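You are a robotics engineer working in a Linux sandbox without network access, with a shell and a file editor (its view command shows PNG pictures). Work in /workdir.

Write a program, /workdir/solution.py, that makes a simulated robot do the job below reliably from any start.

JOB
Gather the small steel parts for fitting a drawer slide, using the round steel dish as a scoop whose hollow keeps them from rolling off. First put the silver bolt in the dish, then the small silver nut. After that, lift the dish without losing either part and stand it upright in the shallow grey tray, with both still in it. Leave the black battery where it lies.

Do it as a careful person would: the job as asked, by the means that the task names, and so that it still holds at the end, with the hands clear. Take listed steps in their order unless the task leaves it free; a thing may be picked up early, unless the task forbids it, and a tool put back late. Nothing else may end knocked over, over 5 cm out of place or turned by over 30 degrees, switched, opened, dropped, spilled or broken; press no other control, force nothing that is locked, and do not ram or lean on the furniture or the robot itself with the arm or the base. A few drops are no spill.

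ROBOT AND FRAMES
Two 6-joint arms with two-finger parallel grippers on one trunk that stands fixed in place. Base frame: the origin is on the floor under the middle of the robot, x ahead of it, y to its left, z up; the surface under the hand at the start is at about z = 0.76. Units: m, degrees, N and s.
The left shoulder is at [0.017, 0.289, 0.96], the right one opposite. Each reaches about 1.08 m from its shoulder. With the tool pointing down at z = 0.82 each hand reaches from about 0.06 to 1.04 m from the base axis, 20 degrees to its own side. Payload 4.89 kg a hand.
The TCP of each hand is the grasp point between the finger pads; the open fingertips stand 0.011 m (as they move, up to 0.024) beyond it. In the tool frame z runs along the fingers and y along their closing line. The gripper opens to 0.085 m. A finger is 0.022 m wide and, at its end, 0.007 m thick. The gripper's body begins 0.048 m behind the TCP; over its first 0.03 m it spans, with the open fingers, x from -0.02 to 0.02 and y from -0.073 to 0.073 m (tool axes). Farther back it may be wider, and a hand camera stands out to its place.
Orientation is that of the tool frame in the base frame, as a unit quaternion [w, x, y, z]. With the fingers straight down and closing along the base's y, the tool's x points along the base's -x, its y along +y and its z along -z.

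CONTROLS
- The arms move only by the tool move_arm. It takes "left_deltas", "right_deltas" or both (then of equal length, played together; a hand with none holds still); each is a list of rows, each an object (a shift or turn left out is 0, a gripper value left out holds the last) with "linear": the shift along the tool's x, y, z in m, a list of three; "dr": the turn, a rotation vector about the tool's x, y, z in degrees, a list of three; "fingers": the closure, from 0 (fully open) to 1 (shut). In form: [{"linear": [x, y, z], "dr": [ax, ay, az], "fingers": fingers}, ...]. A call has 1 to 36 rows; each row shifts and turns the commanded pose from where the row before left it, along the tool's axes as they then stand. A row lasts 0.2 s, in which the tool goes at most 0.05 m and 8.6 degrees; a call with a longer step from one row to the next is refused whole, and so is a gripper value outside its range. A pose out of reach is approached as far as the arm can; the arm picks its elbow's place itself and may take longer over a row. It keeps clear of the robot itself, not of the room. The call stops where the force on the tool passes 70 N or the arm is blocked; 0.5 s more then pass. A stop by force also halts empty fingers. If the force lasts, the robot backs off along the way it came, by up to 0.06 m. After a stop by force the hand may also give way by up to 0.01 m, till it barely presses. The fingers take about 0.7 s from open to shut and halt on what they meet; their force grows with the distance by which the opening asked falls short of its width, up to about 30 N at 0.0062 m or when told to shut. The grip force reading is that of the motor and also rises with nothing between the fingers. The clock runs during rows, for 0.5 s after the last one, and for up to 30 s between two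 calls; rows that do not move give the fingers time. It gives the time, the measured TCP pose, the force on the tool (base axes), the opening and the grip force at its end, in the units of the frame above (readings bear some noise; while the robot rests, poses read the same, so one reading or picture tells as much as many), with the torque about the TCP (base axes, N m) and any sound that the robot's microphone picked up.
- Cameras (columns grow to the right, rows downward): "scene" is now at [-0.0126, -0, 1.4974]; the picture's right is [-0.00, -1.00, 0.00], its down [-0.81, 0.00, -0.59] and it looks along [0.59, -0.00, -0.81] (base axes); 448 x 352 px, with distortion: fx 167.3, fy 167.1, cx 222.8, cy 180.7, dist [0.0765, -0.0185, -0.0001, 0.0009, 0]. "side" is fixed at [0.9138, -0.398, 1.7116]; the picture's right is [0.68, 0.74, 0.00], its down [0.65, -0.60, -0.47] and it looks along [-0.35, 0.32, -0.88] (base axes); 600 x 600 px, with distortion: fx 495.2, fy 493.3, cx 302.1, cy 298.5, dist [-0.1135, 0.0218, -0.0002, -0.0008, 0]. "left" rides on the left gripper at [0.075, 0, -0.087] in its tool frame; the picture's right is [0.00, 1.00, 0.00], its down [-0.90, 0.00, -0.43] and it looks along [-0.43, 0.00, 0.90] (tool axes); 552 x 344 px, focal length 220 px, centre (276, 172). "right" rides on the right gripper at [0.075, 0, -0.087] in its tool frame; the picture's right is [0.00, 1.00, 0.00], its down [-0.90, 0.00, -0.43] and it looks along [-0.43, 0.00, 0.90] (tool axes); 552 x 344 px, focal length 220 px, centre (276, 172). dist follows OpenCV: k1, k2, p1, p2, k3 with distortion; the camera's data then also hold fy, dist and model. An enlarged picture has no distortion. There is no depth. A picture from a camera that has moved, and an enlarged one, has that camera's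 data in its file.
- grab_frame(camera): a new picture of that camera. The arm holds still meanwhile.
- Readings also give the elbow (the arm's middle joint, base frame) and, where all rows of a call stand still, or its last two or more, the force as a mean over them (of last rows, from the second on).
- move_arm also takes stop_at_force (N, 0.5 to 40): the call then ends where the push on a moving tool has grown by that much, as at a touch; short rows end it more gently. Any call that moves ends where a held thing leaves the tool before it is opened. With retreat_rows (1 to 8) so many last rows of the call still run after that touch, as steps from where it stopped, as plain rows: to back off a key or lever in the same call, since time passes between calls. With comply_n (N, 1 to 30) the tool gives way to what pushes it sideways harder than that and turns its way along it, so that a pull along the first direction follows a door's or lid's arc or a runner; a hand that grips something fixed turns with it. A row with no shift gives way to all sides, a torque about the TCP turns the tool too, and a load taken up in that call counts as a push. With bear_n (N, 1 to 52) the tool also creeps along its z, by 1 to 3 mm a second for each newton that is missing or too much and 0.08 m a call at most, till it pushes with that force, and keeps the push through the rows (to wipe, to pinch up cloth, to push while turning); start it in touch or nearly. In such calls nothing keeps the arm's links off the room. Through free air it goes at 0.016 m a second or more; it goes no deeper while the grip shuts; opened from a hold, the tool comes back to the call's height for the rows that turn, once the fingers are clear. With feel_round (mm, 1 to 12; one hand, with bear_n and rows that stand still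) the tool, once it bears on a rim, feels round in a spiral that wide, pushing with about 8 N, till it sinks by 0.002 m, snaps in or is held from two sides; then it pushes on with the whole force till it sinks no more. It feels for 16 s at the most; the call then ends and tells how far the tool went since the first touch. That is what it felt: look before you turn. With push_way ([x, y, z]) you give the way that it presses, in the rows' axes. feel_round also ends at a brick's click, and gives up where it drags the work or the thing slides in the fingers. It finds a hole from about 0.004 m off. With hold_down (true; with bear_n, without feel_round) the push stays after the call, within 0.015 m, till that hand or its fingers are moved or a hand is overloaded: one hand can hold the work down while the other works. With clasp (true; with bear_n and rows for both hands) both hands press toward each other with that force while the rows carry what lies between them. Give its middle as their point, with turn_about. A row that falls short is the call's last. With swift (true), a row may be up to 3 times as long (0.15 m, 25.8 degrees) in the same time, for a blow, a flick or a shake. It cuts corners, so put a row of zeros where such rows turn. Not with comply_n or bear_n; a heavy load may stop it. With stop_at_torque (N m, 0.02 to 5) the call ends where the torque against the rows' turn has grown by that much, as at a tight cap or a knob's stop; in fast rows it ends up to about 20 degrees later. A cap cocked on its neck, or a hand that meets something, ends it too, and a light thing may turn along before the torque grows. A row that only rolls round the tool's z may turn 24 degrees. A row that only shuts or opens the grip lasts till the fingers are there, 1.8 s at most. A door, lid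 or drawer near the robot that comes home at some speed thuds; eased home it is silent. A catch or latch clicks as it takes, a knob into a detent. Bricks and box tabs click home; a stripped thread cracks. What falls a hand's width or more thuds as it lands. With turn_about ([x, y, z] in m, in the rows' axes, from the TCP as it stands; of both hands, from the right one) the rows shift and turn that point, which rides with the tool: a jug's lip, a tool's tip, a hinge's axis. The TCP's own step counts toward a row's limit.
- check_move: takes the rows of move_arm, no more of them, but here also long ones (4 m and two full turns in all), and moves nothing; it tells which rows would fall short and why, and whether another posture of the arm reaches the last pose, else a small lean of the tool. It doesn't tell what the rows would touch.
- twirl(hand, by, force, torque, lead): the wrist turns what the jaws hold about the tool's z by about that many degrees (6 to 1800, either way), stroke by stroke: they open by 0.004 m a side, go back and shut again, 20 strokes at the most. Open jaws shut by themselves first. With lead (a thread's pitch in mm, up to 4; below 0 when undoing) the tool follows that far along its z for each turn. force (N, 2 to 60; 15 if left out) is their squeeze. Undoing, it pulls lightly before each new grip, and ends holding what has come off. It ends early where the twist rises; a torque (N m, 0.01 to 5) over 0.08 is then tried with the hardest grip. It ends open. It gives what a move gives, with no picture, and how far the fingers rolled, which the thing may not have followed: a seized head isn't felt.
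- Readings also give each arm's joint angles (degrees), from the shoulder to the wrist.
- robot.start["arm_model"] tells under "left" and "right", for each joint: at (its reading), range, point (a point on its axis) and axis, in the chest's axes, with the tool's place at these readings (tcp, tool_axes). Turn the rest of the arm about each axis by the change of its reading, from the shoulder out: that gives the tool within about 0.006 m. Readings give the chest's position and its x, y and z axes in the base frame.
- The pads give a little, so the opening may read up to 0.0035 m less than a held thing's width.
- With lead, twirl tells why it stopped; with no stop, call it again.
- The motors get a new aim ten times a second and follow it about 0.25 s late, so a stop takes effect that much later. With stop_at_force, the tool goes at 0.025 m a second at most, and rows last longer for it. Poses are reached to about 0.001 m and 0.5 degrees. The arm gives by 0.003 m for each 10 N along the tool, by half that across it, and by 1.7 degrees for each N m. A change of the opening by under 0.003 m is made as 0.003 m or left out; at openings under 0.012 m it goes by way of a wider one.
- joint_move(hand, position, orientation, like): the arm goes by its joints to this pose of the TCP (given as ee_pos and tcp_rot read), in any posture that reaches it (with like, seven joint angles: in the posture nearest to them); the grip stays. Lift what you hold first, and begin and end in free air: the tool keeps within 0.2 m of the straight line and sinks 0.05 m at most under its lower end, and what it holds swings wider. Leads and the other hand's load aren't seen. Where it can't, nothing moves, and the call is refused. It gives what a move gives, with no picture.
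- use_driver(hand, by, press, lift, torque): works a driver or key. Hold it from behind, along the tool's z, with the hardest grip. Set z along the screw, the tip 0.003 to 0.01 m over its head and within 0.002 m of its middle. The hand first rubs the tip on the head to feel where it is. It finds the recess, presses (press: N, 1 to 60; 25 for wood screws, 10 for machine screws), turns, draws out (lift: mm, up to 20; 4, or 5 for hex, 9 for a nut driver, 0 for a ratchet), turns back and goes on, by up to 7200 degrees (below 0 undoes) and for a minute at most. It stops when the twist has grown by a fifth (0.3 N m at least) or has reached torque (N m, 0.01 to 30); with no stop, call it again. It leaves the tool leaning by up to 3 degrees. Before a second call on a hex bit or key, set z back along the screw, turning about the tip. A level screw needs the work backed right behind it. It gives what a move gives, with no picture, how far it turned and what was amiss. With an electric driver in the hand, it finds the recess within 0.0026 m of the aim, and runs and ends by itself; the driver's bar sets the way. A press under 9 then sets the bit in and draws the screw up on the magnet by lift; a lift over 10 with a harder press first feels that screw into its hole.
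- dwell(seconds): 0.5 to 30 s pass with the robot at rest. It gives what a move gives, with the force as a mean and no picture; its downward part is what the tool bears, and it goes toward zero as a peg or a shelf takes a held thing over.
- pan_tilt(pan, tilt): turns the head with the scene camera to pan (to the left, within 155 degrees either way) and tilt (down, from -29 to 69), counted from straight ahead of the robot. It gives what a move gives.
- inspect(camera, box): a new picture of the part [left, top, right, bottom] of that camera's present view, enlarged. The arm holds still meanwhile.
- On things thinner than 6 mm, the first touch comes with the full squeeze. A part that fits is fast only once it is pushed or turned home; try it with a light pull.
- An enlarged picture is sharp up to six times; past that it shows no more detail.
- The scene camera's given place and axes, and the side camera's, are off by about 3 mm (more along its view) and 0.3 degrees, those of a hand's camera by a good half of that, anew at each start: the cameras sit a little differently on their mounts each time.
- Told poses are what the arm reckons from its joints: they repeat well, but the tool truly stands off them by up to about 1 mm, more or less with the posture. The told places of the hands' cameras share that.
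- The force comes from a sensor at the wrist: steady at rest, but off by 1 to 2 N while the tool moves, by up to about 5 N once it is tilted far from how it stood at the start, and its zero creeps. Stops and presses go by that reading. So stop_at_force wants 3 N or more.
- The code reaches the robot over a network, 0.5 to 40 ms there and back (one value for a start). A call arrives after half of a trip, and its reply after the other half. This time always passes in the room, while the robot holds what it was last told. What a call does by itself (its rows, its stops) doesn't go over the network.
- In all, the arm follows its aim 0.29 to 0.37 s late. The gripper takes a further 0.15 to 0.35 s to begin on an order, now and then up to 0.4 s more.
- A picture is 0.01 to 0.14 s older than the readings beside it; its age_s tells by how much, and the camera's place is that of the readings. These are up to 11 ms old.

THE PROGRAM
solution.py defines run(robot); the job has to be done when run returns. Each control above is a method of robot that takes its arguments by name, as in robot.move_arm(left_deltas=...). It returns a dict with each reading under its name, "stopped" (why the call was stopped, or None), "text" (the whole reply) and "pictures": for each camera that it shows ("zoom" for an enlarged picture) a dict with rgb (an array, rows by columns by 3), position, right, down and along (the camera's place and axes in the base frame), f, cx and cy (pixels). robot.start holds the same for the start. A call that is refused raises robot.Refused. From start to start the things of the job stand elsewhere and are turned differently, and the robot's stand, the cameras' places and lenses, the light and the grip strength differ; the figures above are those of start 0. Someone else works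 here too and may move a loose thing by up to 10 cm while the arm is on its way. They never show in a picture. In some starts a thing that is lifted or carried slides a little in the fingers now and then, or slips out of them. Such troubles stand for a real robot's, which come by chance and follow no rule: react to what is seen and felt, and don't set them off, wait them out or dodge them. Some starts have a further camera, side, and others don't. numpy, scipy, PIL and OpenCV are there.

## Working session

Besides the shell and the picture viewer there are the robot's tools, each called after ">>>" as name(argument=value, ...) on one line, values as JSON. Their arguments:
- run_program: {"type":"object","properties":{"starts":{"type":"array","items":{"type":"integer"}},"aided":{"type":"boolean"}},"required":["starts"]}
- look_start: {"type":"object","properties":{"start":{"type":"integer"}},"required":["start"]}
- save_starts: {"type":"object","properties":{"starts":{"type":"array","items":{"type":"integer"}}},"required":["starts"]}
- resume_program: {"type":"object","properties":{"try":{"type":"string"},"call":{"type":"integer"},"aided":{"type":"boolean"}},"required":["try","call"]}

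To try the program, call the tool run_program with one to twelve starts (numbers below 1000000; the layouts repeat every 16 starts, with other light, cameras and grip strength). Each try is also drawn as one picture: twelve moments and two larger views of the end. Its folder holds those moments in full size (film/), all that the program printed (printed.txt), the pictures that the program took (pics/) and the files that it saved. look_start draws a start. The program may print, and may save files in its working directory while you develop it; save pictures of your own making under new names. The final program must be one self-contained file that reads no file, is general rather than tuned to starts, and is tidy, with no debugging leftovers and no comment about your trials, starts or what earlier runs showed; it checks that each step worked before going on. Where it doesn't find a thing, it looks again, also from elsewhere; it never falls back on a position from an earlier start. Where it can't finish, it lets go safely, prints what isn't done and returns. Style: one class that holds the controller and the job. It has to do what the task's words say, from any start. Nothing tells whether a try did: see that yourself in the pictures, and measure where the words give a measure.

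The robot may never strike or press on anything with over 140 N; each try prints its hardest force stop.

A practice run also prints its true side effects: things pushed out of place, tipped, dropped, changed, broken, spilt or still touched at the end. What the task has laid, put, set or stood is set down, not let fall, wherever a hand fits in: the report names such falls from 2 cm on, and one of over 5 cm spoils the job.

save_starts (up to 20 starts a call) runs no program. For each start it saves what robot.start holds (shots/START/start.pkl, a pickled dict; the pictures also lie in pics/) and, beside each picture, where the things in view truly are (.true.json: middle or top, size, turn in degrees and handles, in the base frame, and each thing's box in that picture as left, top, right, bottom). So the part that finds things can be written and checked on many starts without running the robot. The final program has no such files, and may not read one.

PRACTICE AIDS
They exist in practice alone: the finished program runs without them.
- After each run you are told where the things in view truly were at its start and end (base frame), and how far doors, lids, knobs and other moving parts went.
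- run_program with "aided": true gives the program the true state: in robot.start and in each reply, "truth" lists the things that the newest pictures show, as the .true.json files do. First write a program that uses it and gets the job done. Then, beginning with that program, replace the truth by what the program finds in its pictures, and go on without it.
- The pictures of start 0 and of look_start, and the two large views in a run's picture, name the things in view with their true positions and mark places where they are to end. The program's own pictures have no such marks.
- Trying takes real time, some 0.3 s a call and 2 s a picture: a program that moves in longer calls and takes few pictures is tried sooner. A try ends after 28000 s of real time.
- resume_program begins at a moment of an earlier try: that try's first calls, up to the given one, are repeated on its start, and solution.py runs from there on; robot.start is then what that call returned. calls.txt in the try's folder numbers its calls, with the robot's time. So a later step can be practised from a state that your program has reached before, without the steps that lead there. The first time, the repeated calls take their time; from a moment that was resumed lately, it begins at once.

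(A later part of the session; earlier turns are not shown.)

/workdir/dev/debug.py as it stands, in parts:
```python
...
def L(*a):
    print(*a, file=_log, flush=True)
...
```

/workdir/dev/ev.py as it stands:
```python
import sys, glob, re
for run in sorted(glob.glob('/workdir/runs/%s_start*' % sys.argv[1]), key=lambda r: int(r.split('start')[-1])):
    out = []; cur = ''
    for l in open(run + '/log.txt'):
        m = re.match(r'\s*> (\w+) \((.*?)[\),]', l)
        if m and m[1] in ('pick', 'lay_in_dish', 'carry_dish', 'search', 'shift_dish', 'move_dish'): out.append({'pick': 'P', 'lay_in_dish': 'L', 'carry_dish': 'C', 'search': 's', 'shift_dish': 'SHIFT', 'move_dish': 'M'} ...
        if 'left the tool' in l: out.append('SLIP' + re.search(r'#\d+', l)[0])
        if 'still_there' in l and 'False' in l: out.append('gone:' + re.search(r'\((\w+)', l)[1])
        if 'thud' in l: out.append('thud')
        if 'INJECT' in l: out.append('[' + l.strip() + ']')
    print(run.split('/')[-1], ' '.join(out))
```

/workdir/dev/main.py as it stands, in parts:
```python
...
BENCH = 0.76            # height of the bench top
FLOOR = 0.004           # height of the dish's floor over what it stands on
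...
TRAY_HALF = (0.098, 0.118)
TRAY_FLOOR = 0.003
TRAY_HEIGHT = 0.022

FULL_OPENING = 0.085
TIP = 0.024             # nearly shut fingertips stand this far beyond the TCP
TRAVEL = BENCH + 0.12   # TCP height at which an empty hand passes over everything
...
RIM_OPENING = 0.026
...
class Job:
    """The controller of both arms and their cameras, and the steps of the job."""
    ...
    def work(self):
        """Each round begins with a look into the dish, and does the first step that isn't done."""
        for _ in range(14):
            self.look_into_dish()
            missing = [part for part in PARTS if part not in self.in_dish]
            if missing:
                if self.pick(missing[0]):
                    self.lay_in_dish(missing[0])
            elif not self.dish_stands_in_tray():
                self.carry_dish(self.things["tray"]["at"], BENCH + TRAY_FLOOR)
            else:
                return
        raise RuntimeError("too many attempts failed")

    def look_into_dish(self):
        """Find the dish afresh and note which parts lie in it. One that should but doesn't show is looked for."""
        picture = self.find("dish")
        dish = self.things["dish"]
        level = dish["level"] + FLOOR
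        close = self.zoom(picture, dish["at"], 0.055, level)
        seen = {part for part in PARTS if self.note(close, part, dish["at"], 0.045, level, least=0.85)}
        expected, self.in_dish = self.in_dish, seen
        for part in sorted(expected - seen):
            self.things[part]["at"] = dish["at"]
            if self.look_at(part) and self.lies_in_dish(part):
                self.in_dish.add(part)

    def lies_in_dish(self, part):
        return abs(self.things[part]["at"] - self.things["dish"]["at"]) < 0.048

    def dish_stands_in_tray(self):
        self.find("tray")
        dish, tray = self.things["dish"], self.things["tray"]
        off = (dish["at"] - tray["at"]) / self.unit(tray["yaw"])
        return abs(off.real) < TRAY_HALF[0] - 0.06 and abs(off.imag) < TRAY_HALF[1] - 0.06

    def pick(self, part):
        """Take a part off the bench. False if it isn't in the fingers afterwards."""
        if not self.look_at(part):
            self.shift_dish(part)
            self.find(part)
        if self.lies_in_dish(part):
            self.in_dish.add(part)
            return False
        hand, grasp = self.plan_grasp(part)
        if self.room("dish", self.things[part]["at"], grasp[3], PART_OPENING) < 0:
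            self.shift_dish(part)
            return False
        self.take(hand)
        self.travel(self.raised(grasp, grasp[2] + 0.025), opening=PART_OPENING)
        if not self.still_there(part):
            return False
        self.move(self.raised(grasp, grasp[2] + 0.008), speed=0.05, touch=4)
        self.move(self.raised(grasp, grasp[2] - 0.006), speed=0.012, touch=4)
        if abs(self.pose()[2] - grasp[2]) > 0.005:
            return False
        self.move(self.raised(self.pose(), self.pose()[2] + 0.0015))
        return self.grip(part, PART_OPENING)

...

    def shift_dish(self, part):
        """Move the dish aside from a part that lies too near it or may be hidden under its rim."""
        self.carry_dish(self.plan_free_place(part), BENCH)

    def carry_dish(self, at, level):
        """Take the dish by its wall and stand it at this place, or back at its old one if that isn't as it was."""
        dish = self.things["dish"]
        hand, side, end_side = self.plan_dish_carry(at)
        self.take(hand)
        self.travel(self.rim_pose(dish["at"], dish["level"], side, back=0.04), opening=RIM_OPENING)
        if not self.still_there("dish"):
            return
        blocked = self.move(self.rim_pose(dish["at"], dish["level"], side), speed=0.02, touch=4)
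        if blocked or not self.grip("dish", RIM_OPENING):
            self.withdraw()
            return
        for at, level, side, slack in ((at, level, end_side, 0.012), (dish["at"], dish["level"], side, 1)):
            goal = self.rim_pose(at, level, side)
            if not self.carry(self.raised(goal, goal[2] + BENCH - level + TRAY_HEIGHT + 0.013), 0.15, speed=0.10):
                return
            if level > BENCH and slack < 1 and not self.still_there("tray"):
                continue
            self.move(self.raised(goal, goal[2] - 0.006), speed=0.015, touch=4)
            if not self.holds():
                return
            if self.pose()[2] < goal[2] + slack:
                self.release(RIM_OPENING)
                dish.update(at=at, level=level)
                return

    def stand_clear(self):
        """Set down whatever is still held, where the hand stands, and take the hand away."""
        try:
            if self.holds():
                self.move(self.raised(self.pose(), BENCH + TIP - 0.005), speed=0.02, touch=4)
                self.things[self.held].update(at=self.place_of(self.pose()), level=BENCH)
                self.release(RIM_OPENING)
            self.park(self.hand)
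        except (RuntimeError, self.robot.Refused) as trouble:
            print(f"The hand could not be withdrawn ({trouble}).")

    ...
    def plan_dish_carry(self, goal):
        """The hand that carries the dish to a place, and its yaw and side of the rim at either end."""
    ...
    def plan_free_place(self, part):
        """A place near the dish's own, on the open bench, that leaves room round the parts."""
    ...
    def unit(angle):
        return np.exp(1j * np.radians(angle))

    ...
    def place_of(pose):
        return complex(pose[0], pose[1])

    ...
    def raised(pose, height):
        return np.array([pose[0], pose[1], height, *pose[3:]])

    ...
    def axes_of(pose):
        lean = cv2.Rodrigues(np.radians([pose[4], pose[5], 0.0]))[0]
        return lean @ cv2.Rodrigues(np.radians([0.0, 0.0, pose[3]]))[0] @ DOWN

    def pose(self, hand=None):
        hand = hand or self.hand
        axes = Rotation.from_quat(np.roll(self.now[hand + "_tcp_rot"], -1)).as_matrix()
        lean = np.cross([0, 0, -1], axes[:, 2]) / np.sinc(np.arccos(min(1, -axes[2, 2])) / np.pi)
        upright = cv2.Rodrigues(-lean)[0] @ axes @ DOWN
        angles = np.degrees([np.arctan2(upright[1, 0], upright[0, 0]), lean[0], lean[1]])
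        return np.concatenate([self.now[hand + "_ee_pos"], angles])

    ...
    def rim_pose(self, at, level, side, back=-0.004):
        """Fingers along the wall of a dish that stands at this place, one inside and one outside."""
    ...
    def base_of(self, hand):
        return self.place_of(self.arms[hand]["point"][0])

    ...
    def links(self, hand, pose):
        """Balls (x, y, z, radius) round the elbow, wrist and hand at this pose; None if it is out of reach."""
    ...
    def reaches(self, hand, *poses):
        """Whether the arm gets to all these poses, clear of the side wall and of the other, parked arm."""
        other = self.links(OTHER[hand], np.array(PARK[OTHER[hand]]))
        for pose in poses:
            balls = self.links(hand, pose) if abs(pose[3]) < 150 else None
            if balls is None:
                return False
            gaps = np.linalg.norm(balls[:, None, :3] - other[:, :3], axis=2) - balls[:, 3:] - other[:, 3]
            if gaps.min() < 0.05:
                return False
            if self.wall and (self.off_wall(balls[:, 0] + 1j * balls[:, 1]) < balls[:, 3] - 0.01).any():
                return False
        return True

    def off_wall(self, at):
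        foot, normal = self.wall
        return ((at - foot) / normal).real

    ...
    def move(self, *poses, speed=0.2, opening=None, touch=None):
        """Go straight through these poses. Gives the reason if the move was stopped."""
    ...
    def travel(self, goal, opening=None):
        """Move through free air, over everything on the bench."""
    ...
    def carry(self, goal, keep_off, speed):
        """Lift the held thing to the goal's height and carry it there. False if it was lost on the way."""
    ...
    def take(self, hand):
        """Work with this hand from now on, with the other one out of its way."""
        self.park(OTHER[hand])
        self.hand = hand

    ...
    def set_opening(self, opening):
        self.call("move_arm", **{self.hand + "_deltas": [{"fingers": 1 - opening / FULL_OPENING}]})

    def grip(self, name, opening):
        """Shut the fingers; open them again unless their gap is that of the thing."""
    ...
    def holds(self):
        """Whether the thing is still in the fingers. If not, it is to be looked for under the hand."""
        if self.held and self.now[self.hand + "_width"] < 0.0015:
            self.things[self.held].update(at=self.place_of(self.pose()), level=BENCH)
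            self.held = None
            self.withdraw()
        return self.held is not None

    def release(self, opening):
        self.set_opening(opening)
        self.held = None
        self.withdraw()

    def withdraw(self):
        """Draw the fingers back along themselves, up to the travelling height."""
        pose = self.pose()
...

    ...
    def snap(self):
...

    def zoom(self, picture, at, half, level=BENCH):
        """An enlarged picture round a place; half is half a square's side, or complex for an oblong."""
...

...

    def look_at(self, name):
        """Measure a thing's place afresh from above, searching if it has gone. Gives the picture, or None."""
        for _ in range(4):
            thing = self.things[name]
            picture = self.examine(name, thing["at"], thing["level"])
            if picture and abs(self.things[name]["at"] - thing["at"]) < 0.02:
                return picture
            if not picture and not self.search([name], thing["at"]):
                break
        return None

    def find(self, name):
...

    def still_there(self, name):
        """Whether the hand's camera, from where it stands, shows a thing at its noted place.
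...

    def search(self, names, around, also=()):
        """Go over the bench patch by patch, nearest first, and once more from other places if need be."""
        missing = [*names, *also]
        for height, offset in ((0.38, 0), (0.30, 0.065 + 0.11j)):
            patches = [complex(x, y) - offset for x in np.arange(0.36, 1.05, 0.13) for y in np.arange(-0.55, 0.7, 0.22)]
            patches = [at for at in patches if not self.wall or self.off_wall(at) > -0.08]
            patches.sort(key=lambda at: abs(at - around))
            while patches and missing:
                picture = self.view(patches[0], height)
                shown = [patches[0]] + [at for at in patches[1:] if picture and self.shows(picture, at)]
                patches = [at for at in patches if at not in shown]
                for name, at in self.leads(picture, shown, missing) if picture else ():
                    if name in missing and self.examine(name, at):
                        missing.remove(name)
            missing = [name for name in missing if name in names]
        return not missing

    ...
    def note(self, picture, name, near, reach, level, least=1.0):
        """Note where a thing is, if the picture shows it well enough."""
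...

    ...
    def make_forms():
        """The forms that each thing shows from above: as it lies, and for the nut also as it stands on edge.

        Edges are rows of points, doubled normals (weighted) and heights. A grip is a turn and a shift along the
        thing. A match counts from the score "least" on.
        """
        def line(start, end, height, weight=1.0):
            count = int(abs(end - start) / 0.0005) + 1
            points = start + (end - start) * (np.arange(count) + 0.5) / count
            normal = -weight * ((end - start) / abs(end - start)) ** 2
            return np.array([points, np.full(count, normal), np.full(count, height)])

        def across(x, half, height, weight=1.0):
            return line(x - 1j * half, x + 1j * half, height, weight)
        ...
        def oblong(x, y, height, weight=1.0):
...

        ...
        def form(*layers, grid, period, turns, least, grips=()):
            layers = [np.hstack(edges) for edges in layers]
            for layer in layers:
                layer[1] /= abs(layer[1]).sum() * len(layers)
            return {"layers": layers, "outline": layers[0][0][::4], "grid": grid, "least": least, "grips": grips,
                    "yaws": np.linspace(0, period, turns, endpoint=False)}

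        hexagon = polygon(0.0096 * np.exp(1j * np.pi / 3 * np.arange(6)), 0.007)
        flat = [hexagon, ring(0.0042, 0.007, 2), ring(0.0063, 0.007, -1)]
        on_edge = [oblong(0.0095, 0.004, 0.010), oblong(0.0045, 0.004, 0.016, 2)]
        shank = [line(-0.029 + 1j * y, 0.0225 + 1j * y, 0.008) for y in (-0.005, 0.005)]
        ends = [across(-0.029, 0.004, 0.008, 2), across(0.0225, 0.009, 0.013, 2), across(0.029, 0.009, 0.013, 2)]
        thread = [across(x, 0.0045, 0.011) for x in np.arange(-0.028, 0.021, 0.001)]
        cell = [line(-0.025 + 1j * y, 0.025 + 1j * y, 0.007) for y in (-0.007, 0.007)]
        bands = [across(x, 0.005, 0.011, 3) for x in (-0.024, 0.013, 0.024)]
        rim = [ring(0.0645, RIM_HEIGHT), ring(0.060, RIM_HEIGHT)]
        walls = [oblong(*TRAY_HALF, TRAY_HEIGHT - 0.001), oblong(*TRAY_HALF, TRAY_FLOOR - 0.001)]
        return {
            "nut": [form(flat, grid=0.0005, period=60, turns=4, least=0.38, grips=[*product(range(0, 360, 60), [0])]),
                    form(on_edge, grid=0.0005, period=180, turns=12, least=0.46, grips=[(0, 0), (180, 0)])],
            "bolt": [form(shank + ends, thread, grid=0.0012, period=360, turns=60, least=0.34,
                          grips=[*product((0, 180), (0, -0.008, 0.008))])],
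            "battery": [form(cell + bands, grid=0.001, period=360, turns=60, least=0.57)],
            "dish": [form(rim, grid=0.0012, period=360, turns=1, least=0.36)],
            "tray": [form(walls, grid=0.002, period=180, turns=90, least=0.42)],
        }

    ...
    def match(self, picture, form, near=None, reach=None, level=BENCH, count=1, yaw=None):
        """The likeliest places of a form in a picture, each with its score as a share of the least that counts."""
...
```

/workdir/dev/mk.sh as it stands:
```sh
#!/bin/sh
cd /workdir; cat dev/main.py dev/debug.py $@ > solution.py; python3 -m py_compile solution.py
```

```bash
cd /workdir/dev && python3 - <<'EOF'
s = open('main.py').read()
def rep(old, new):
    global s
    assert s.count(old) == 1, (s.count(old), old)
    s = s.replace(old, new)
def between(a, b, new):
    global s
    i = s.index(a); j = s.index(b, i)
    s = s[:i] + new + s[j:]

rep('''TRAY_HEIGHT = 0.022
''', '''TRAY_HEIGHT = 0.022
DISH_LIFT = 0.05        # the carried dish clears the tray's wall even if it slides in the fingers
NEARBY = 0.2            # a part that has slipped or been moved is first looked for within this distance
''')

rep('''            elif not self.dish_stands_in_tray():
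                self.carry_dish(self.things["tray"]["at"], BENCH + TRAY_FLOOR)
''', '''            elif not self.dish_stands_in_tray():
                self.move_dish(self.things["tray"]["at"], BENCH + TRAY_FLOOR)
''')

between('    def look_into_dish(self):', '    def lies_in_dish', '''    def look_into_dish(self):
        """Find the dish afresh and check that the parts put in it are there. One that doesn't show is looked for."""
        picture = self.find("dish")
        dish = self.things["dish"]
        level = dish["level"] + FLOOR
        close = self.zoom(picture, dish["at"], 0.055, level) if self.in_dish else None
        for part in sorted(self.in_dish):
            if not self.note(close, part, dish["at"], 0.045, level, least=0.85):
                self.things[part]["at"] = dish["at"]
                if not (self.look_at(part, NEARBY) and self.lies_in_dish(part)):
                    self.in_dish.remove(part)

''')

between('    def dish_stands_in_tray(self):', '    def pick(self', '''    def dish_stands_in_tray(self):
        """Whether the dish was set down on the tray's floor and is seen clear of all its walls."""
        self.find("tray")
        dish, tray = self.things["dish"], self.things["tray"]
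        off = (dish["at"] - tray["at"]) / self.unit(tray["yaw"])
        return dish["level"] > BENCH and abs(off.real) < TRAY_HALF[0] - 0.06 and abs(off.imag) < TRAY_HALF[1] - 0.06

''')

rep('''        if not self.look_at(part):
            self.shift_dish(part)
            self.find(part)
''', '''        if not self.look_at(part, NEARBY):
            self.shift_dish(part)
            self.find(part)
''')

between('    def shift_dish(self, part):', '    def stand_clear', '''    def shift_dish(self, part):
        """Move the dish aside from a part that lies too near it or may be hidden under its rim."""
        self.move_dish(self.plan_free_place(part), BENCH)

    def move_dish(self, at, level):
        """Take the dish by its wall and stand it at this place, or back at its old one if that fails."""
        dish = self.things["dish"]
        hand, side, end_side = self.plan_dish_carry(at)
        self.take(hand)
        self.travel(self.rim_pose(dish["at"], dish["level"], side, back=0.04), opening=RIM_OPENING)
        if not self.still_there("dish"):
            return
        blocked = self.move(self.rim_pose(dish["at"], dish["level"], side), speed=0.02, touch=4)
        if blocked or not self.grip("dish", RIM_OPENING):
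            self.withdraw()
            return
        if self.carry_dish(at, end_side) and (level == BENCH or self.still_there("tray")):
            if self.lower_dish(at, level, end_side):
                dish.update(at=at, level=level)
                self.release(RIM_OPENING)
        if self.holds() and self.carry_dish(dish["at"], side):
            self.lower_dish(dish["at"], dish["level"], side)
            self.release(RIM_OPENING)

    def carry_dish(self, at, side):
        return self.carry(self.rim_pose(at, BENCH + DISH_LIFT, side), keep_off=0.15, speed=0.10)

    def lower_dish(self, at, level, side):
        """Lower the held dish till it touches. True if it then stands on this level.

        After an early touch, the rim's size in the picture tells whether the dish has only slid down in the
        fingers or sits on something as high as the tray's wall.
        """
        goal = self.rim_pose(at, level, side)
        self.move(self.raised(goal, goal[2] - 0.006), speed=0.02, touch=4)
        if not self.holds():
            return False
        if self.pose()[2] < goal[2] + 0.005:
            return True
        picture = self.snap()
        low, high = (max((share for share, _ in self.match(picture, self.forms["dish"][0], at, 0.03, height)), default=0)
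                     for height in (level + 0.002, BENCH + TRAY_HEIGHT - 0.003))
        return low > high

''')

rep('''        for pose in poses:
            balls = self.links(hand, pose) if abs(pose[3]) < 150 else None
''', '''        for pose in poses:
            across = np.angle(self.place_of(pose) - self.base_of(hand), deg=True) * (1 if hand == "right" else -1)
            balls = self.links(hand, pose) if abs(pose[3]) < 150 and across < 58 else None
''')
rep('clear of the side wall and of the other, parked arm."""', 'clear of the trunk, the side wall and the other, parked arm."""')

rep('def look_at(self, name):', 'def look_at(self, name, within=np.inf):')
rep('not self.search([name], thing["at"]):', 'not self.search([name], thing["at"], within):')
rep('def search(self, names, around, also=()):', 'def search(self, names, around, within=np.inf, also=()):')
rep('''            patches = [at for at in patches if not self.wall or self.off_wall(at) > -0.08]
''', '''            patches = [at for at in patches if abs(at - around) < within]
            patches = [at for at in patches if not self.wall or self.off_wall(at) > -0.08]
''')
rep('''        on_edge = [oblong(0.0095, 0.004, 0.010), oblong(0.0045, 0.004, 0.016, 2)]
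''', '''        beyond = [line(x + 1j * y, 1.5 * x + 1j * y, 0.010, -1) for x in (-0.012, 0.012) for y in (-0.004, 0.004)]
        on_edge = [oblong(0.0095, 0.004, 0.010), oblong(0.0045, 0.004, 0.016, 2), *beyond]
''')
rep('turns=12, least=0.46,', 'turns=12, least=0.385,')
rep('''        Edges are rows of points, doubled normals (weighted) and heights. A grip is a turn and a shift along the
        thing. A match counts from the score "least" on.
''', '''        Edges are rows of points, doubled normals and heights; the normals are weighted, below zero where no edge
        should be. A grip is a turn and a shift along the thing. A match counts from the score "least" on.
''')
rep('''            return {"layers": layers, "outline": layers[0][0][::4], "grid"''', '''            return {"layers": layers, "outline": layers[0][0][::4], "grid"''')
open('main.py', 'w').write(s)
d = open('debug.py').read()
d = d.replace("'lay_in_dish', 'carry_dish', ", "'lay_in_dish', 'move_dish', 'lower_dish', ")
open('debug.py', 'w').write(d)
e = open('ev.py').read()
e = e.replace("        if 'thud' in l", "        if '< lower_dish False' in l: out.append('NOTDOWN')\n        if 'EXC' in l and l.startswith('  EXC'): out.append(l.strip()[4:60])\n        if 'thud' in l")
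open('ev.py', 'w').write(e)
EOF
awk 'length > 120 {print FILENAME": "FNR}' main.py
cat > f_dish.py <<'EOF'


# ---- fault injection: the dish slides, falls, or the tray is not where it was noted
_rng = np.random.default_rng()
_kinds = ['shallow', 'tray', 'tray_blind', 'fall_bench', 'fall_wall', 'fall_wall']
_kind = [None]
_md = Job.move_dish
def _md2(self, at, level):
    if level > BENCH and _kind[0] is None:
        _kind[0] = _kinds[int(round(self.things['tray']['at'].real * 0 + _pick(self))) % len(_kinds)]
        L('INJECT', _kind[0])
        if _kind[0].startswith('tray'):
            t = self.things['tray']; d = _rng.uniform(0.06, 0.1) * self.unit(t['yaw'] + _rng.choice([0, 180]) + _rng.uniform(-40, 40))
            t['at'] += d; at = t['at']; L('INJECT off=%.3f' % abs(d))
        _md(self, at, level); _kind[0] = 'over'
    else: _md(self, at, level)
Job.move_dish = _md2
def _pick(self):
    import os, re
    return _rng.integers(6) if not _KIND else _kinds.index(_KIND[_rng.integers(len(_KIND))])
_KIND = []
_st = Job.still_there
Job.still_there = lambda self, name: True if name == 'tray' and _kind[0] == 'tray_blind' else _st(self, name)
_grip = Job.grip
def _grip2(self, name, opening):
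    if name == 'dish' and _kind[0] == 'shallow':
        p = self.pose(); p[:3] -= _rng.uniform(0.008, 0.016) * self.axes_of(p)[:, 2]; self.move(p, speed=0.02)
    return _grip(self, name, opening)
Job.grip = _grip2
_cd = Job.carry_dish
def _cd2(self, at, side):
    if _kind[0] in ('fall_bench', 'fall_wall'):
        t = self.things['tray']; start = self.things['dish']['at']; u = (start - at) / abs(start - at)
        loc = u / self.unit(t['yaw']); edge = min(TRAY_HALF[0] / max(abs(loc.real), 1e-6), TRAY_HALF[1] / max(abs(loc.imag), 1e-6))
        d = edge + _rng.uniform(-0.04, 0.04) if _kind[0] == 'fall_wall' else abs(start - at) * _rng.uniform(0.7, 0.95)
        L('INJECT past_edge=%.3f' % (d - edge))
        if _cd(self, at + d * u, side):
            p = self.pose(); p[2] -= 0.015; self.move(p, speed=0.05)
            self.set_opening(0.04); self.withdraw(); self.set_opening(0)
        return self.holds()
    if _kind[0] == 'shallow':
        return self.carry(self.rim_pose(at, BENCH + DISH_LIFT, side), keep_off=0.15, speed=0.10)
    return _cd(self, at, side)
Job.carry_dish = _cd2
EOF
cd /workdir && sh dev/mk.sh dev/f_dish.py
```

```text
main.py: 209
```

>>> run_program(starts=[0,1,2,3,4,5,7,8,9,10,12,15], aided=true)

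```text
start 0: the program ran to its end; ended at 230 s after 245 calls; force stops 0; side effects: none; picture: runs/014_start0/film.png
truly, at the start (base frame, m): bolt middle [0.58, -0.262, 0.769], turned -144.0 degrees; steel dish middle [0.743, -0.215, 0.784], turned -171.0 degrees; nut middle [0.647, -0.382, 0.764], turned 150.0 degrees; bench tray top [0.694, 0.336, 0.763], turned -54.0 degrees; old tape strip middle [0.623, -0.485, 0.763]; battery middle [0.834, -0.03, 0.767], turned -90.0 degrees; bench tray middle [0.694, 0.336, 0.771], turned -54.0 degrees
truly, at the end (base frame, m): bolt middle [0.678, 0.356, 0.776], turned -145.0 degrees; steel dish middle [0.696, 0.334, 0.787], turned -167.0 degrees; nut middle [0.683, 0.339, 0.771], turned 59.0 degrees; bench tray top [0.694, 0.335, 0.763], turned -54.0 degrees
Done: the dish stands in the tray with the bolt and the nut in it.

start 1: the program ran to its end; ended at 135 s after 101 calls; force stops 0; side effects: none; picture: runs/014_start1/film.png
truly, at the start (base frame, m): bolt middle [0.55, -0.427, 0.769], turned -12.0 degrees; steel dish middle [0.452, -0.134, 0.784], turned -84.0 degrees; nut middle [0.79, -0.149, 0.764], turned 11.0 degrees; bench tray top [0.596, 0.168, 0.763], turned -71.0 degrees; old tape strip middle [0.673, -0.535, 0.763]; bench tray middle [0.596, 0.168, 0.771], turned -71.0 degrees; battery middle [0.78, -0.199, 0.767], turned -90.0 degrees
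truly, at the end (base frame, m): bolt middle [0.595, 0.171, 0.776], turned -19.0 degrees; steel dish middle [0.594, 0.168, 0.787], turned -88.0 degrees; nut middle [0.584, 0.148, 0.771], turned 18.0 degrees; bench tray top [0.596, 0.168, 0.763], turned -71.0 degrees
Done: the dish stands in the tray with the bolt and the nut in it.

start 2: the program ran to its end; ended at 157 s after 118 calls; force stops 0; side effects: none; picture: runs/014_start2/film.png
truly, at the start (base frame, m): bolt middle [0.39, -0.129, 0.769], turned 73.0 degrees; steel dish middle [0.533, 0.005, 0.784], turned -32.0 degrees; nut middle [0.544, -0.295, 0.764], turned 85.0 degrees; bench tray top [0.668, 0.411, 0.763], turned 170.0 degrees; bench tray middle [0.668, 0.411, 0.771], turned 170.0 degrees; battery middle [0.66, -0.03, 0.767], turned -90.0 degrees; old tape strip middle [0.623, -0.485, 0.763]
truly, at the end (base frame, m): bolt middle [0.657, 0.41, 0.776], turned 68.0 degrees; steel dish middle [0.664, 0.407, 0.787], turned -37.0 degrees; nut middle [0.683, 0.398, 0.771], turned 47.0 degrees; bench tray top [0.668, 0.411, 0.763], turned 170.0 degrees
Done: the dish stands in the tray with the bolt and the nut in it.

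start 3: the program ran to its end; ended at 160 s after 131 calls; force stops 0; side effects: none; picture: runs/014_start3/film.png
truly, at the start (base frame, m): bolt middle [0.338, -0.138, 0.769], turned 117.0 degrees; steel dish middle [0.485, -0.01, 0.784], turned 38.0 degrees; nut middle [0.625, -0.172, 0.764], turned -48.0 degrees; bench tray top [0.411, 0.254, 0.763], turned 132.0 degrees; battery middle [0.605, -0.03, 0.767], turned -90.0 degrees; bench tray middle [0.411, 0.254, 0.771], turned 132.0 degrees; old tape strip middle [0.573, -0.485, 0.763]
truly, at the end (base frame, m): bolt middle [0.417, 0.257, 0.776], turned 87.0 degrees; steel dish middle [0.411, 0.258, 0.787], turned 2.0 degrees; nut middle [0.39, 0.261, 0.771], turned -70.0 degrees; bench tray top [0.411, 0.254, 0.763], turned 132.0 degrees
Done: the dish stands in the tray with the bolt and the nut in it.

start 4: the program ran to its end; ended at 229 s after 193 calls; force stops 0; side effects: none; picture: runs/014_start4/film.png
truly, at the start (base frame, m): bolt middle [0.361, 0.117, 0.769], turned -51.0 degrees; steel dish middle [0.422, -0.09, 0.784], turned 79.0 degrees; nut middle [0.77, -0.144, 0.764], turned -82.0 degrees; bench tray top [0.455, 0.339, 0.763], turned 147.0 degrees; bench tray middle [0.455, 0.339, 0.771], turned 147.0 degrees; battery middle [0.68, 0.069, 0.767], turned -90.0 degrees
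truly, at the end (base frame, m): bolt middle [0.449, 0.338, 0.776], turned -62.0 degrees; steel dish middle [0.453, 0.337, 0.787], turned 68.0 degrees; nut middle [0.423, 0.32, 0.775], turned -149.0 degrees; bench tray top [0.455, 0.339, 0.763], turned 147.0 degrees
Done: the dish stands in the tray with the bolt and the nut in it.

start 5: the program ran to its end; ended at 137 s after 117 calls; force stops 0; side effects: none; picture: runs/014_start5/film.png
truly, at the start (base frame, m): bolt middle [0.359, -0.24, 0.769], turned -117.0 degrees; steel dish middle [0.55, -0.12, 0.784], turned -70.0 degrees; nut middle [0.8, -0.345, 0.764], turned 58.0 degrees; bench tray top [0.43, 0.182, 0.763], turned -67.0 degrees; battery middle [0.68, -0.091, 0.767], turned -90.0 degrees; bench tray middle [0.43, 0.182, 0.771], turned -67.0 degrees; old tape strip middle [0.573, -0.435, 0.763]
truly, at the end (base frame, m): bolt middle [0.43, 0.194, 0.776], turned -157.0 degrees; steel dish middle [0.43, 0.182, 0.787], turned -112.0 degrees; nut middle [0.438, 0.166, 0.771], turned -10.0 degrees; bench tray top [0.43, 0.182, 0.763], turned -67.0 degrees; old tape strip middle [0.573, -0.435, 0.763]
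Done: the dish stands in the tray with the bolt and the nut in it.

start 7: the program ran to its end; ended at 163 s after 124 calls; force stops 0; side effects: none; picture: runs/014_start7/film.png
truly, at the start (base frame, m): bolt middle [0.417, 0.034, 0.769], turned -22.0 degrees; steel dish middle [0.534, 0.2, 0.784], turned 109.0 degrees; nut middle [0.447, -0.109, 0.764], turned -31.0 degrees; bench tray top [0.854, 0.444, 0.763], turned 166.0 degrees; bench tray middle [0.854, 0.444, 0.771], turned 166.0 degrees; battery middle [0.73, 0.16, 0.767], turned -90.0 degrees
truly, at the end (base frame, m): bolt middle [0.859, 0.45, 0.776], turned -62.0 degrees; steel dish middle [0.856, 0.446, 0.787], turned 69.0 degrees; nut middle [0.839, 0.435, 0.771], turned -25.0 degrees; bench tray top [0.854, 0.444, 0.763], turned 166.0 degrees
Done: the dish stands in the tray with the bolt and the nut in it.

start 8: the program ran to its end; ended at 187 s after 159 calls; force stops 0; side effects: none; picture: runs/014_start8/film.png
truly, at the start (base frame, m): bolt middle [0.533, -0.197, 0.769], turned 19.0 degrees; steel dish middle [0.739, -0.289, 0.784], turned -157.0 degrees; nut middle [0.394, -0.307, 0.764], turned -76.0 degrees; bench tray top [0.59, 0.055, 0.763], turned 53.0 degrees; old tape strip middle [0.623, -0.485, 0.763]; bench tray middle [0.59, 0.055, 0.771], turned 53.0 degrees; battery middle [0.73, -0.146, 0.767], turned -90.0 degrees
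truly, at the end (base frame, m): bolt middle [0.589, 0.06, 0.773], turned 19.0 degrees; steel dish middle [0.593, 0.054, 0.787], turned -163.0 degrees; nut middle [0.604, 0.037, 0.771], turned -123.0 degrees; bench tray top [0.59, 0.055, 0.763], turned 53.0 degrees
Done: the dish stands in the tray with the bolt and the nut in it.

start 9: the program ran to its end; ended at 1092 s after 1087 calls; force stops 0; side effects: none; picture: runs/014_start9/film.png
truly, at the start (base frame, m): bolt middle [0.491, -0.381, 0.769], turned -57.0 degrees; steel dish middle [0.61, 0.033, 0.784], turned -136.0 degrees; nut middle [0.891, -0.113, 0.764], turned 155.0 degrees; bench tray top [0.803, 0.344, 0.763], turned 94.0 degrees; bench tray middle [0.803, 0.344, 0.771], turned 94.0 degrees; old tape strip middle [0.673, -0.535, 0.763]; battery middle [0.78, -0.022, 0.767], turned -90.0 degrees
truly, at the end (base frame, m): bolt middle [0.761, 0.267, 0.782], turned -23.0 degrees; steel dish middle [0.748, 0.251, 0.803], turned -131.0 degrees; nut middle [0.732, 0.26, 0.779], turned -142.0 degrees; bench tray top [0.803, 0.341, 0.763], turned 95.0 degrees
Not done: the nut in the dish, the dish in the tray (the nut could not be found).

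start 10: the program ran to its end; ended at 160 s after 116 calls; force stops 0; side effects: none; picture: runs/014_start10/film.png
truly, at the start (base frame, m): bolt middle [0.454, -0.379, 0.769], turned 98.0 degrees; steel dish middle [0.517, -0.041, 0.784], turned 76.0 degrees; nut middle [0.469, -0.297, 0.764], turned -72.0 degrees; bench tray top [0.745, 0.334, 0.763], turned -165.0 degrees; battery middle [0.659, -0.03, 0.767], turned -90.0 degrees; old tape strip middle [0.673, -0.485, 0.763]; bench tray middle [0.745, 0.334, 0.771], turned -165.0 degrees
truly, at the end (base frame, m): bolt middle [0.748, 0.334, 0.776], turned 115.0 degrees; steel dish middle [0.743, 0.332, 0.787], turned 92.0 degrees; nut middle [0.724, 0.327, 0.771], turned -39.0 degrees; bench tray top [0.745, 0.334, 0.763], turned -165.0 degrees
Done: the dish stands in the tray with the bolt and the nut in it.

start 12: the program ran to its end; ended at 198 s after 163 calls; force stops 0; side effects: none; picture: runs/014_start12/film.png
truly, at the start (base frame, m): bolt middle [0.438, -0.216, 0.769], turned 178.0 degrees; steel dish middle [0.617, -0.079, 0.784], turned -173.0 degrees; nut middle [0.802, -0.39, 0.764], turned 10.0 degrees; bench tray top [0.768, 0.218, 0.763], turned 118.0 degrees; old tape strip middle [0.673, -0.535, 0.763]; bench tray middle [0.768, 0.218, 0.771], turned 118.0 degrees
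truly, at the end (base frame, m): bolt middle [0.771, 0.21, 0.775], turned -180.0 degrees; steel dish middle [0.768, 0.214, 0.787], turned -176.0 degrees; nut middle [0.771, 0.183, 0.771], turned 88.0 degrees; bench tray top [0.768, 0.218, 0.763], turned 118.0 degrees
Done: the dish stands in the tray with the bolt and the nut in it.

start 15: the program ran to its end; ended at 195 s after 169 calls; force stops 0; side effects: none; picture: runs/014_start15/film.png
truly, at the start (base frame, m): bolt middle [0.486, 0.064, 0.769], turned 7.0 degrees; steel dish middle [0.619, 0.157, 0.784], turned 173.0 degrees; nut middle [0.578, -0.185, 0.764], turned 141.0 degrees; bench tray top [0.876, 0.25, 0.763], turned 107.0 degrees; battery middle [0.748, -0.03, 0.767], turned -90.0 degrees; bench tray middle [0.876, 0.25, 0.771], turned 107.0 degrees; old tape strip middle [0.673, -0.485, 0.763]
truly, at the end (base frame, m): bolt middle [0.882, 0.267, 0.773], turned -26.0 degrees; steel dish middle [0.879, 0.253, 0.787], turned 127.0 degrees; nut middle [0.878, 0.242, 0.771], turned 6.0 degrees; bench tray top [0.876, 0.25, 0.763], turned 107.0 degrees
Done: the dish stands in the tray with the bolt and the nut in it.
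```

```bash
cd /workdir && python3 dev/ev.py 014 | sed 's/.*L:nut M/... M/' | cut -c1-330 | paste <(ls -d runs/014_* | sed 's/.*start//' | sort -n) -; for s in 0 1 2 3 4 5 7 8 9 10 12 15; do echo "== $s"; awk '/INJECT/{f=1} f' runs/014_start$s/log.txt | grep -E "TRUE (steel|bench)|lower_dish|match.*(dish|tray).*0\.0(30|06)" | cut -c1-140 | head -9; done
```

```text
0	014_start0 s:dish P:bolt gone:bolt P:bolt s:bolt L:bolt P:nut L:nut [INJECT fall_wall] M:0.69 [INJECT past_edge=-0.034] s:nut P:nut s:nut SHIFT:nut M:0.73 s:nut M:0.69
1	014_start1 s:dish P:bolt L:bolt P:nut L:nut [INJECT tray] [INJECT off=0.084] M:0.65 gone:tray M:0.59
2	014_start2 s:dish P:bolt L:bolt P:nut L:nut [INJECT tray_blind] [INJECT off=0.078] M:0.73 NOTDOWN M:0.66
3	014_start3 s:dish P:bolt gone:bolt P:bolt s:bolt L:bolt P:nut L:nut [INJECT tray] [INJECT off=0.086] M:0.35 NOTDOWN M:0.41
4	014_start4 s:dish P:bolt L:bolt P:nut L:nut SLIP#100 P:nut s:nut L:nut SLIP#125 P:nut s:nut L:nut [INJECT tray] [INJECT off=0.069] M:0.38 gone:tray M:0.45
5	014_start5 s:dish P:bolt L:bolt P:nut L:nut [INJECT fall_bench] M:0.43 [INJECT past_edge=0.178] M:0.43
7	014_start7 s:dish P:bolt L:bolt P:nut L:nut [INJECT tray] [INJECT off=0.060] M:0.79 gone:tray M:0.85
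8	014_start8 s:dish P:bolt L:bolt SLIP#49 P:bolt SHIFT:bolt M:0.75 P:bolt L:bolt P:nut gone:nut P:nut s:nut L:nut [INJECT tray] [INJECT off=0.063] M:0.65 gone:tray M:0.59
9	014_start9 s:dish P:bolt gone:bolt P:bolt L:bolt P:nut L:nut [INJECT fall_wall] M:0.79 [INJECT past_edge=-0.007] s:dish M:0.80 M:0.80 s:nut P:nut s:nut SHIFT:nut M:0.60 s:nut RuntimeError('the nut could not be found') s: P:nut s:nut SHIFT:nut M:0.60 s:nut RuntimeError('the nut could not be found') s: P:nut s:nut SHIFT:nut M:0.60
10	014_start10 s:dish P:bolt L:bolt P:nut L:nut [INJECT tray] [INJECT off=0.075] M:0.67 gone:tray M:0.74
12	014_start12 s:dish P:bolt L:bolt SLIP#55 P:bolt s:bolt L:bolt P:nut gone:nut P:nut s:nut L:nut [INJECT tray_blind] [INJECT off=0.079] M:0.83 NOTDOWN M:0.76
15	014_start15 s:dish P:bolt L:bolt SLIP#69 P:bolt L:bolt P:nut L:nut SLIP#102 P:nut s:nut L:nut [INJECT fall_bench] M:0.87 [INJECT past_edge=0.139] M:0.87
== 0
  match (pic#95, dish, (0.7405,-0.2124), 0.006, 0.760, 1, 0.206) -> ((1.272, dish (0.7409,-0.2137) 1))
     TRUE steel dish [0.74, -0.215, 0.786] -174.0 2
     TRUE steel dish [0.701, 0.252, 0.833] -175.0 2
     TRUE steel dish [0.701, 0.253, 0.819] -175.0 2
     TRUE steel dish [0.698, 0.258, 0.798] -174.0 17
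      match (pic#196, dish, (0.6949,0.2581), 0.006, 0.760, 1, 1.221) -> ((0.973, dish (0.6924,0.2636) 1))
         TRUE steel dish [0.699, 0.253, 0.8] -174.0 15
         TRUE bench tray [0.694, 0.335, 0.771] -54.0 0
         TRUE steel dish [0.741, 0.102, 0.826] -173.0 5
== 1
  match (pic#71, dish, (0.4476,-0.1330), 0.006, 0.760, 1, -0.099) -> ((1.269, dish (0.4503,-0.1301) 0))
     TRUE steel dish [0.449, -0.134, 0.787] -87.0 3
     TRUE steel dish [0.651, 0.11, 0.838] -87.0 3
  match (pic#75, tray, (0.6501,0.1102), 0.006, 0.760, 1, 109.167) -> ()
     TRUE steel dish [0.449, -0.134, 0.837] -87.0 3
  > lower_dish ((0.4476,-0.1330), 0.760, (0, 1))  t=96.8
       TRUE steel dish [0.45, -0.135, 0.786] -87.0 3
  < lower_dish True
     TRUE steel dish [0.45, -0.134, 0.784] -86.0 0
== 2
  match (pic#87, dish, (0.5335,0.0011), 0.006, 0.760, 1, 0.438) -> ((1.147, dish (0.5278,0.0042) 1))
     TRUE steel dish [0.534, 0.003, 0.786] -35.0 2
     TRUE steel dish [0.732, 0.446, 0.835] -35.0 1
  > lower_dish ((0.7336,0.4447), 0.763, (-45, -1))  t=108.3
       TRUE steel dish [0.734, 0.445, 0.806] -35.0 1
    match (pic#92, dish, (0.7336,0.4447), 0.030, 0.765, 1, None) -> ((0.857, dish (0.7554,0.4598) 1))
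    match (pic#92, dish, (0.7336,0.4447), 0.030, 0.779, 1, None) -> ((1.289, dish (0.7290,0.4456) 1))
  < lower_dish False
     TRUE steel dish [0.535, 0.002, 0.837] -35.0 1
== 3
  match (pic#99, dish, (0.4837,-0.0102), 0.006, 0.760, 1, 0.345) -> ((1.224, dish (0.4870,-0.0085) 0))
     TRUE steel dish [0.483, -0.01, 0.786] 36.0 2
     TRUE steel dish [0.352, 0.32, 0.837] 3.0 3
  match (pic#103, tray, (0.3537,0.3174), 0.006, 0.760, 1, 131.744) -> ((0.334, tray (0.3607,0.3102) 131))
  > lower_dish ((0.3537,0.3174), 0.763, (-75, 1))  t=113.7
       TRUE steel dish [0.352, 0.319, 0.808] 3.0 3
    match (pic#105, dish, (0.3537,0.3174), 0.030, 0.765, 1, None) -> ((0.363, dish (0.3376,0.3135) -0))
    match (pic#105, dish, (0.3537,0.3174), 0.030, 0.779, 1, None) -> ((0.777, dish (0.3402,0.3086) 0))
  < lower_dish False
== 4
  match (pic#163, dish, (0.4233,-0.0919), 0.006, 0.760, 1, 0.801) -> ((1.201, dish (0.4222,-0.0887) 1))
     TRUE steel dish [0.424, -0.094, 0.786] 82.0 2
     TRUE steel dish [0.386, 0.363, 0.835] 53.0 2
  match (pic#167, tray, (0.3881,0.3658), 0.006, 0.760, 1, 146.868) -> ((0.284, tray (0.3924,0.3737) 146))
     TRUE steel dish [0.424, -0.095, 0.834] 83.0 1
  > lower_dish ((0.4233,-0.0919), 0.760, (-45, 1))  t=189.0
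       TRUE steel dish [0.424, -0.094, 0.786] 83.0 2
  < lower_dish True
     TRUE steel dish [0.424, -0.094, 0.784] 83.0 0
== 5
  match (pic#86, dish, (0.5501,-0.1192), 0.006, 0.760, 1, 0.283) -> ((1.154, dish (0.5501,-0.1224) 1))
     TRUE steel dish [0.548, -0.117, 0.785] -68.0 1
     TRUE steel dish [0.532, -0.074, 0.835] -68.0 1
     TRUE steel dish [0.531, -0.074, 0.821] -68.0 1
     TRUE steel dish [0.535, -0.082, 0.784] -68.0 0
  match (pic#104, dish, (0.5345,-0.0805), 0.006, 0.760, 1, 0.631) -> ((1.239, dish (0.5307,-0.0770) 1))
     TRUE steel dish [0.536, -0.082, 0.785] -67.0 1
     TRUE steel dish [0.431, 0.182, 0.835] -112.0 1
  match (pic#108, tray, (0.4312,0.1828), 0.006, 0.760, 1, 112.963) -> ((0.889, tray (0.4294,0.1852) 113))
== 7
  match (pic#94, dish, (0.5338,0.2019), 0.006, 0.760, 1, 0.362) -> ((1.260, dish (0.5321,0.1993) 1))
     TRUE steel dish [0.532, 0.204, 0.786] 112.0 2
     TRUE steel dish [0.795, 0.47, 0.837] 98.0 2
  match (pic#98, tray, (0.7970,0.4668), 0.006, 0.760, 1, 165.801) -> ((0.090, tray (0.8026,0.4570) 160))
     TRUE steel dish [0.532, 0.204, 0.835] 112.0 2
  > lower_dish ((0.5338,0.2019), 0.760, (-15, -1))  t=122.3
       TRUE steel dish [0.532, 0.204, 0.786] 113.0 2
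  < lower_dish True
     TRUE steel dish [0.531, 0.204, 0.784] 113.0 0
== 8
  match (pic#129, dish, (0.7602,-0.3660), 0.006, 0.760, 1, 1.194) -> ((1.417, dish (0.7572,-0.3656) 2))
     TRUE steel dish [0.762, -0.366, 0.785] -157.0 1
     TRUE steel dish [0.655, 0.072, 0.836] -162.0 3
     TRUE steel dish [0.655, 0.072, 0.835] -162.0 3
  match (pic#133, tray, (0.6507,0.0725), 0.006, 0.760, 1, 52.552) -> ()
     TRUE steel dish [0.763, -0.366, 0.838] -161.0 3
  > lower_dish ((0.7602,-0.3660), 0.760, (-60, -1))  t=142.9
       TRUE steel dish [0.763, -0.366, 0.786] -162.0 2
  < lower_dish True
== 9
  match (pic#107, dish, (0.6115,0.0327), 0.006, 0.760, 1, 0.494) -> ((1.433, dish (0.6056,0.0339) 1))
     TRUE steel dish [0.613, 0.034, 0.785] -137.0 1
     TRUE steel dish [0.743, 0.248, 0.83] -137.0 1
     TRUE steel dish [0.744, 0.247, 0.815] -138.0 1
     TRUE steel dish [0.742, 0.258, 0.802] -127.0 22
     TRUE steel dish [0.742, 0.257, 0.802] -128.0 24
  match (pic#128, dish, (0.7417,0.2589), 0.006, 0.760, 1, 0.323) -> ((0.541, dish (0.7399,0.2606) 0))
     TRUE steel dish [0.743, 0.254, 0.803] -128.0 22
     TRUE bench tray [0.803, 0.344, 0.771] 95.0 0
== 10
  match (pic#86, dish, (0.5151,-0.0384), 0.006, 0.760, 1, 0.271) -> ((0.960, dish (0.5153,-0.0393) 1))
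     TRUE steel dish [0.517, -0.041, 0.786] 76.0 1
     TRUE steel dish [0.678, 0.301, 0.834] 76.0 2
  match (pic#90, tray, (0.6740,0.3021), 0.006, 0.760, 1, 15.341) -> ((0.194, tray (0.6705,0.3050) 14))
     TRUE steel dish [0.517, -0.039, 0.838] 76.0 2
  > lower_dish ((0.5151,-0.0384), 0.760, (0, 1))  t=119.5
       TRUE steel dish [0.517, -0.04, 0.786] 76.0 2
  < lower_dish True
     TRUE steel dish [0.517, -0.04, 0.784] 76.0 0
== 12
  match (pic#130, dish, (0.6175,-0.0803), 0.006, 0.760, 1, 0.375) -> ((1.357, dish (0.6148,-0.0786) 1))
     TRUE steel dish [0.62, -0.08, 0.785] -172.0 1
     TRUE steel dish [0.839, 0.177, 0.832] -171.0 0
  > lower_dish ((0.8370,0.1758), 0.763, (60, 1))  t=148.7
       TRUE steel dish [0.839, 0.175, 0.806] -172.0 1
    match (pic#135, dish, (0.8370,0.1758), 0.030, 0.765, 1, None) -> ((0.657, dish (0.8666,0.1645) -0))
    match (pic#135, dish, (0.8370,0.1758), 0.030, 0.779, 1, None) -> ((1.102, dish (0.8435,0.1728) 1))
  < lower_dish False
     TRUE steel dish [0.62, -0.082, 0.821] -172.0 5
== 15
  match (pic#139, dish, (0.6187,0.1576), 0.006, 0.760, 1, 1.205) -> ((1.108, dish (0.6179,0.1577) 2))
     TRUE steel dish [0.619, 0.157, 0.785] 173.0 1
     TRUE steel dish [0.639, 0.163, 0.835] 141.0 1
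     TRUE steel dish [0.639, 0.164, 0.82] 141.0 1
     TRUE steel dish [0.634, 0.162, 0.784] 140.0 0
  match (pic#156, dish, (0.6336,0.1635), 0.006, 0.760, 1, 0.747) -> ((1.059, dish (0.6369,0.1646) 1))
     TRUE steel dish [0.634, 0.165, 0.786] 143.0 2
     TRUE steel dish [0.879, 0.254, 0.838] 128.0 2
  match (pic#160, tray, (0.8780,0.2529), 0.006, 0.760, 1, 107.068) -> ((0.887, tray (0.8756,0.2526) 107))
```

```bash
cd /workdir && awk '/INJECT past/{f=1} f' runs/014_start9/log.txt | grep -v "edge, \|None, None" | cut -c1-175 | sed -n 1,62p
```

```text
INJECT past_edge=-0.007
  detour ((0.5596,0.0029), (0.6891,0.2169), 0.150) -> None
  #110 t=129.1 l 16 rows [0.6891 0.2162 0.8557 -60 12 -20] w 0.0056 F [-0.8, 0.4, -1.4] 
     TRUE bolt [0.749, 0.253, 0.818] -57.0 1
     TRUE steel dish [0.743, 0.248, 0.83] -137.0 1
     TRUE nut [0.727, 0.234, 0.813] -145.0 1
  #111 t=130.2 l 2 rows [0.6893 0.2161 0.8411 -60 11 -20] w 0.0056 F [-1.2, 0.3, -1.5] 
     TRUE bolt [0.749, 0.253, 0.803] -57.0 1
     TRUE steel dish [0.744, 0.247, 0.815] -138.0 1
     TRUE nut [0.727, 0.234, 0.799] -146.0 1
  #112 t=131.4 l 1 rows [0.6894 0.2161 0.8412 -60 11 -20] w 0.0399 F [-0.9, 0.3, 0.0] 
     TRUE bolt [0.747, 0.271, 0.784] -41.0 22
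     TRUE steel dish [0.742, 0.258, 0.802] -127.0 22
     TRUE nut [0.728, 0.25, 0.787] -136.0 22
  #113 t=132.7 l 3 rows [0.6745 0.2079 0.8796 -60 11 -20] w 0.0399 F [-0.8, 0.3, -1.1] 
     TRUE bolt [0.748, 0.27, 0.783] -37.0 24
     TRUE steel dish [0.742, 0.257, 0.802] -128.0 24
     TRUE nut [0.727, 0.266, 0.779] -137.0 24
  #114 t=134.3 l 1 rows [0.6746 0.2080 0.8797 -60 11 -20] w 0.0 F [-0.9, 0.3, -1.1] 
  #115 t=135.2 l 1 rows [0.6745 0.2079 0.8797 -60 11 -20] w 0.0 F [-0.8, 0.2, -1.1] 
> look_into_dish ()  t=135.2
  > look_at (dish)  t=135.2
    #116 t=138.1 l 11 rows [0.7154 0.2077 0.9514 0 -0 0] w 0.0851 F [0.0, 0.2, -0.6] 
    match (pic#117, dish, (0.6746,0.2080), 0.150, 0.760, 3, None) -> ((0.680, dish (0.7486,0.2527) -0), (0.543, dish (0.7354,0.3358) 0), (0.281, dish (0.6139,0.3325) -0))
    > search ((dish), (0.6746,0.2080), inf)  t=138.1
      #118 t=139.6 l 4 rows [0.6482 0.1101 1.0500 -0 0 -0] w 0.0851 F [0.6, -0.6, 0.2] 
      #120 t=141.6 l 6 rows [0.7812 0.2540 0.9502 -0 0 0] w 0.0851 F [0.7, -1.4, 0.1] 
      match (pic#121, dish, (0.7394,0.2544), 0.150, 0.760, 3, None) -> ((1.207, dish (0.7421,0.2611) -0), (0.505, dish (0.7448,0.3429) 0), (0.468, dish (0.8247,0.3498) 1))
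    < search True
    #122 t=142.6 l 1 rows [0.7830 0.2608 0.9513 -0 -0 -0] w 0.0851 F [-0.6, -0.7, -0.7] 
    match (pic#123, dish, (0.7421,0.2611), 0.150, 0.760, 3, None) -> ((1.279, dish (0.7417,0.2589) 0), (0.504, dish (0.8247,0.3509) 1), (0.467, dish (0.7467,0.3446) 1))
  < look_at pic#123
  match (pic#124, bolt, (0.7417,0.2589), 0.045, 0.764, 3, None) -> ((1.611, bolt (0.7470,0.2707) 145), (1.280, bolt (0.7629,0.2590) 324), (0.610, bolt (0.7209,0.2980) 126))
  match (pic#124, nut, (0.7417,0.2589), 0.045, 0.764, 3, None) -> ((0.853, nut (0.7251,0.2680) 45), (0.384, nut (0.7717,0.2567) 15), (0.333, nut (0.7203,0.2566) 45))
> dish_stands_in_tray ()  t=142.6
  > look_at (tray)  t=142.6
    #125 t=144.3 l 4 rows [0.8256 0.3445 1.0697 -0 -0 -0] w 0.0851 F [0.5, 0.0, -0.6] 
    match (pic#126, tray, (0.7998,0.3440), 0.150, 0.760, 3, None) -> ((1.593, tray (0.8013,0.3439) 95))
  < look_at pic#126
< dish_stands_in_tray False
> move_dish ((0.8013,0.3439), 0.763)  t=144.3
  plan_dish_carry ((0.8013,0.3439)) -> (left, (15, 1), (30, 1))
  #127 t=146.6 l 7 rows [0.7211 0.3324 0.8461 15 -23 -6] w 0.0259 F [1.0, -0.7, -0.2] 
  match (pic#128, dish, (0.7417,0.2589), 0.006, 0.760, 1, 0.323) -> ((0.541, dish (0.7399,0.2606) 0))
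  still_there (dish) -> True
  #129 t=149.5 l 11 rows [0.7259 0.3168 0.8050 15 -22 -6] w 0.0259 F [0.8, -0.1, 0.2] 
  #130 t=151.0 l 1 rows [0.7269 0.3171 0.8075 15 -23 -6] w 0.0129 F [0.6, -0.2, 4.5] 
     TRUE bolt [0.75, 0.268, 0.785] -37.0 22
     TRUE steel dish [0.743, 0.254, 0.803] -128.0 22
     TRUE nut [0.728, 0.264, 0.781] -137.0 22
     TRUE bench tray [0.803, 0.344, 0.771] 95.0 0
  #131 t=152.7 l 1 rows [0.7272 0.3173 0.8068 15 -23 -6] w 0.0255 F [0.9, -0.2, -0.9] 
     TRUE bolt [0.751, 0.269, 0.783] -37.0 26
     TRUE steel dish [0.743, 0.256, 0.802] -129.0 26
     TRUE nut [0.728, 0.265, 0.779] -138.0 26
  #132 t=154.2 l 4 rows [0.7178 0.3473 0.8790 15 -22 -6] w 0.0255 F [1.2, -0.6, -0.9] 
> look_into_dish ()  t=154.2
  > look_at (dish)  t=154.2
    #133 t=156.7 l 5 rows [0.7829 0.2597 0.9511 0 -0 0] w 0.0851 F [0.5, -0.4, -0.7] 
    match (pic#134, dish, (0.7417,0.2589), 0.150, 0.760, 3, None) -> ((1.183, dish (0.7429,0.2575) 1), (0.497, dish (0.8243,0.3508) 1), (0.487, dish (0.7458,0.3442) 0))
  < look_at pic#134
  match (pic#135, bolt, (0.7429,0.2575), 0.045, 0.764, 3, None) -> ((1.661, bolt (0.7492,0.2694) 145), (1.448, bolt (0.7556,0.2649) 325), (1.409, bolt (0.7443,0.2728) 145))
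```

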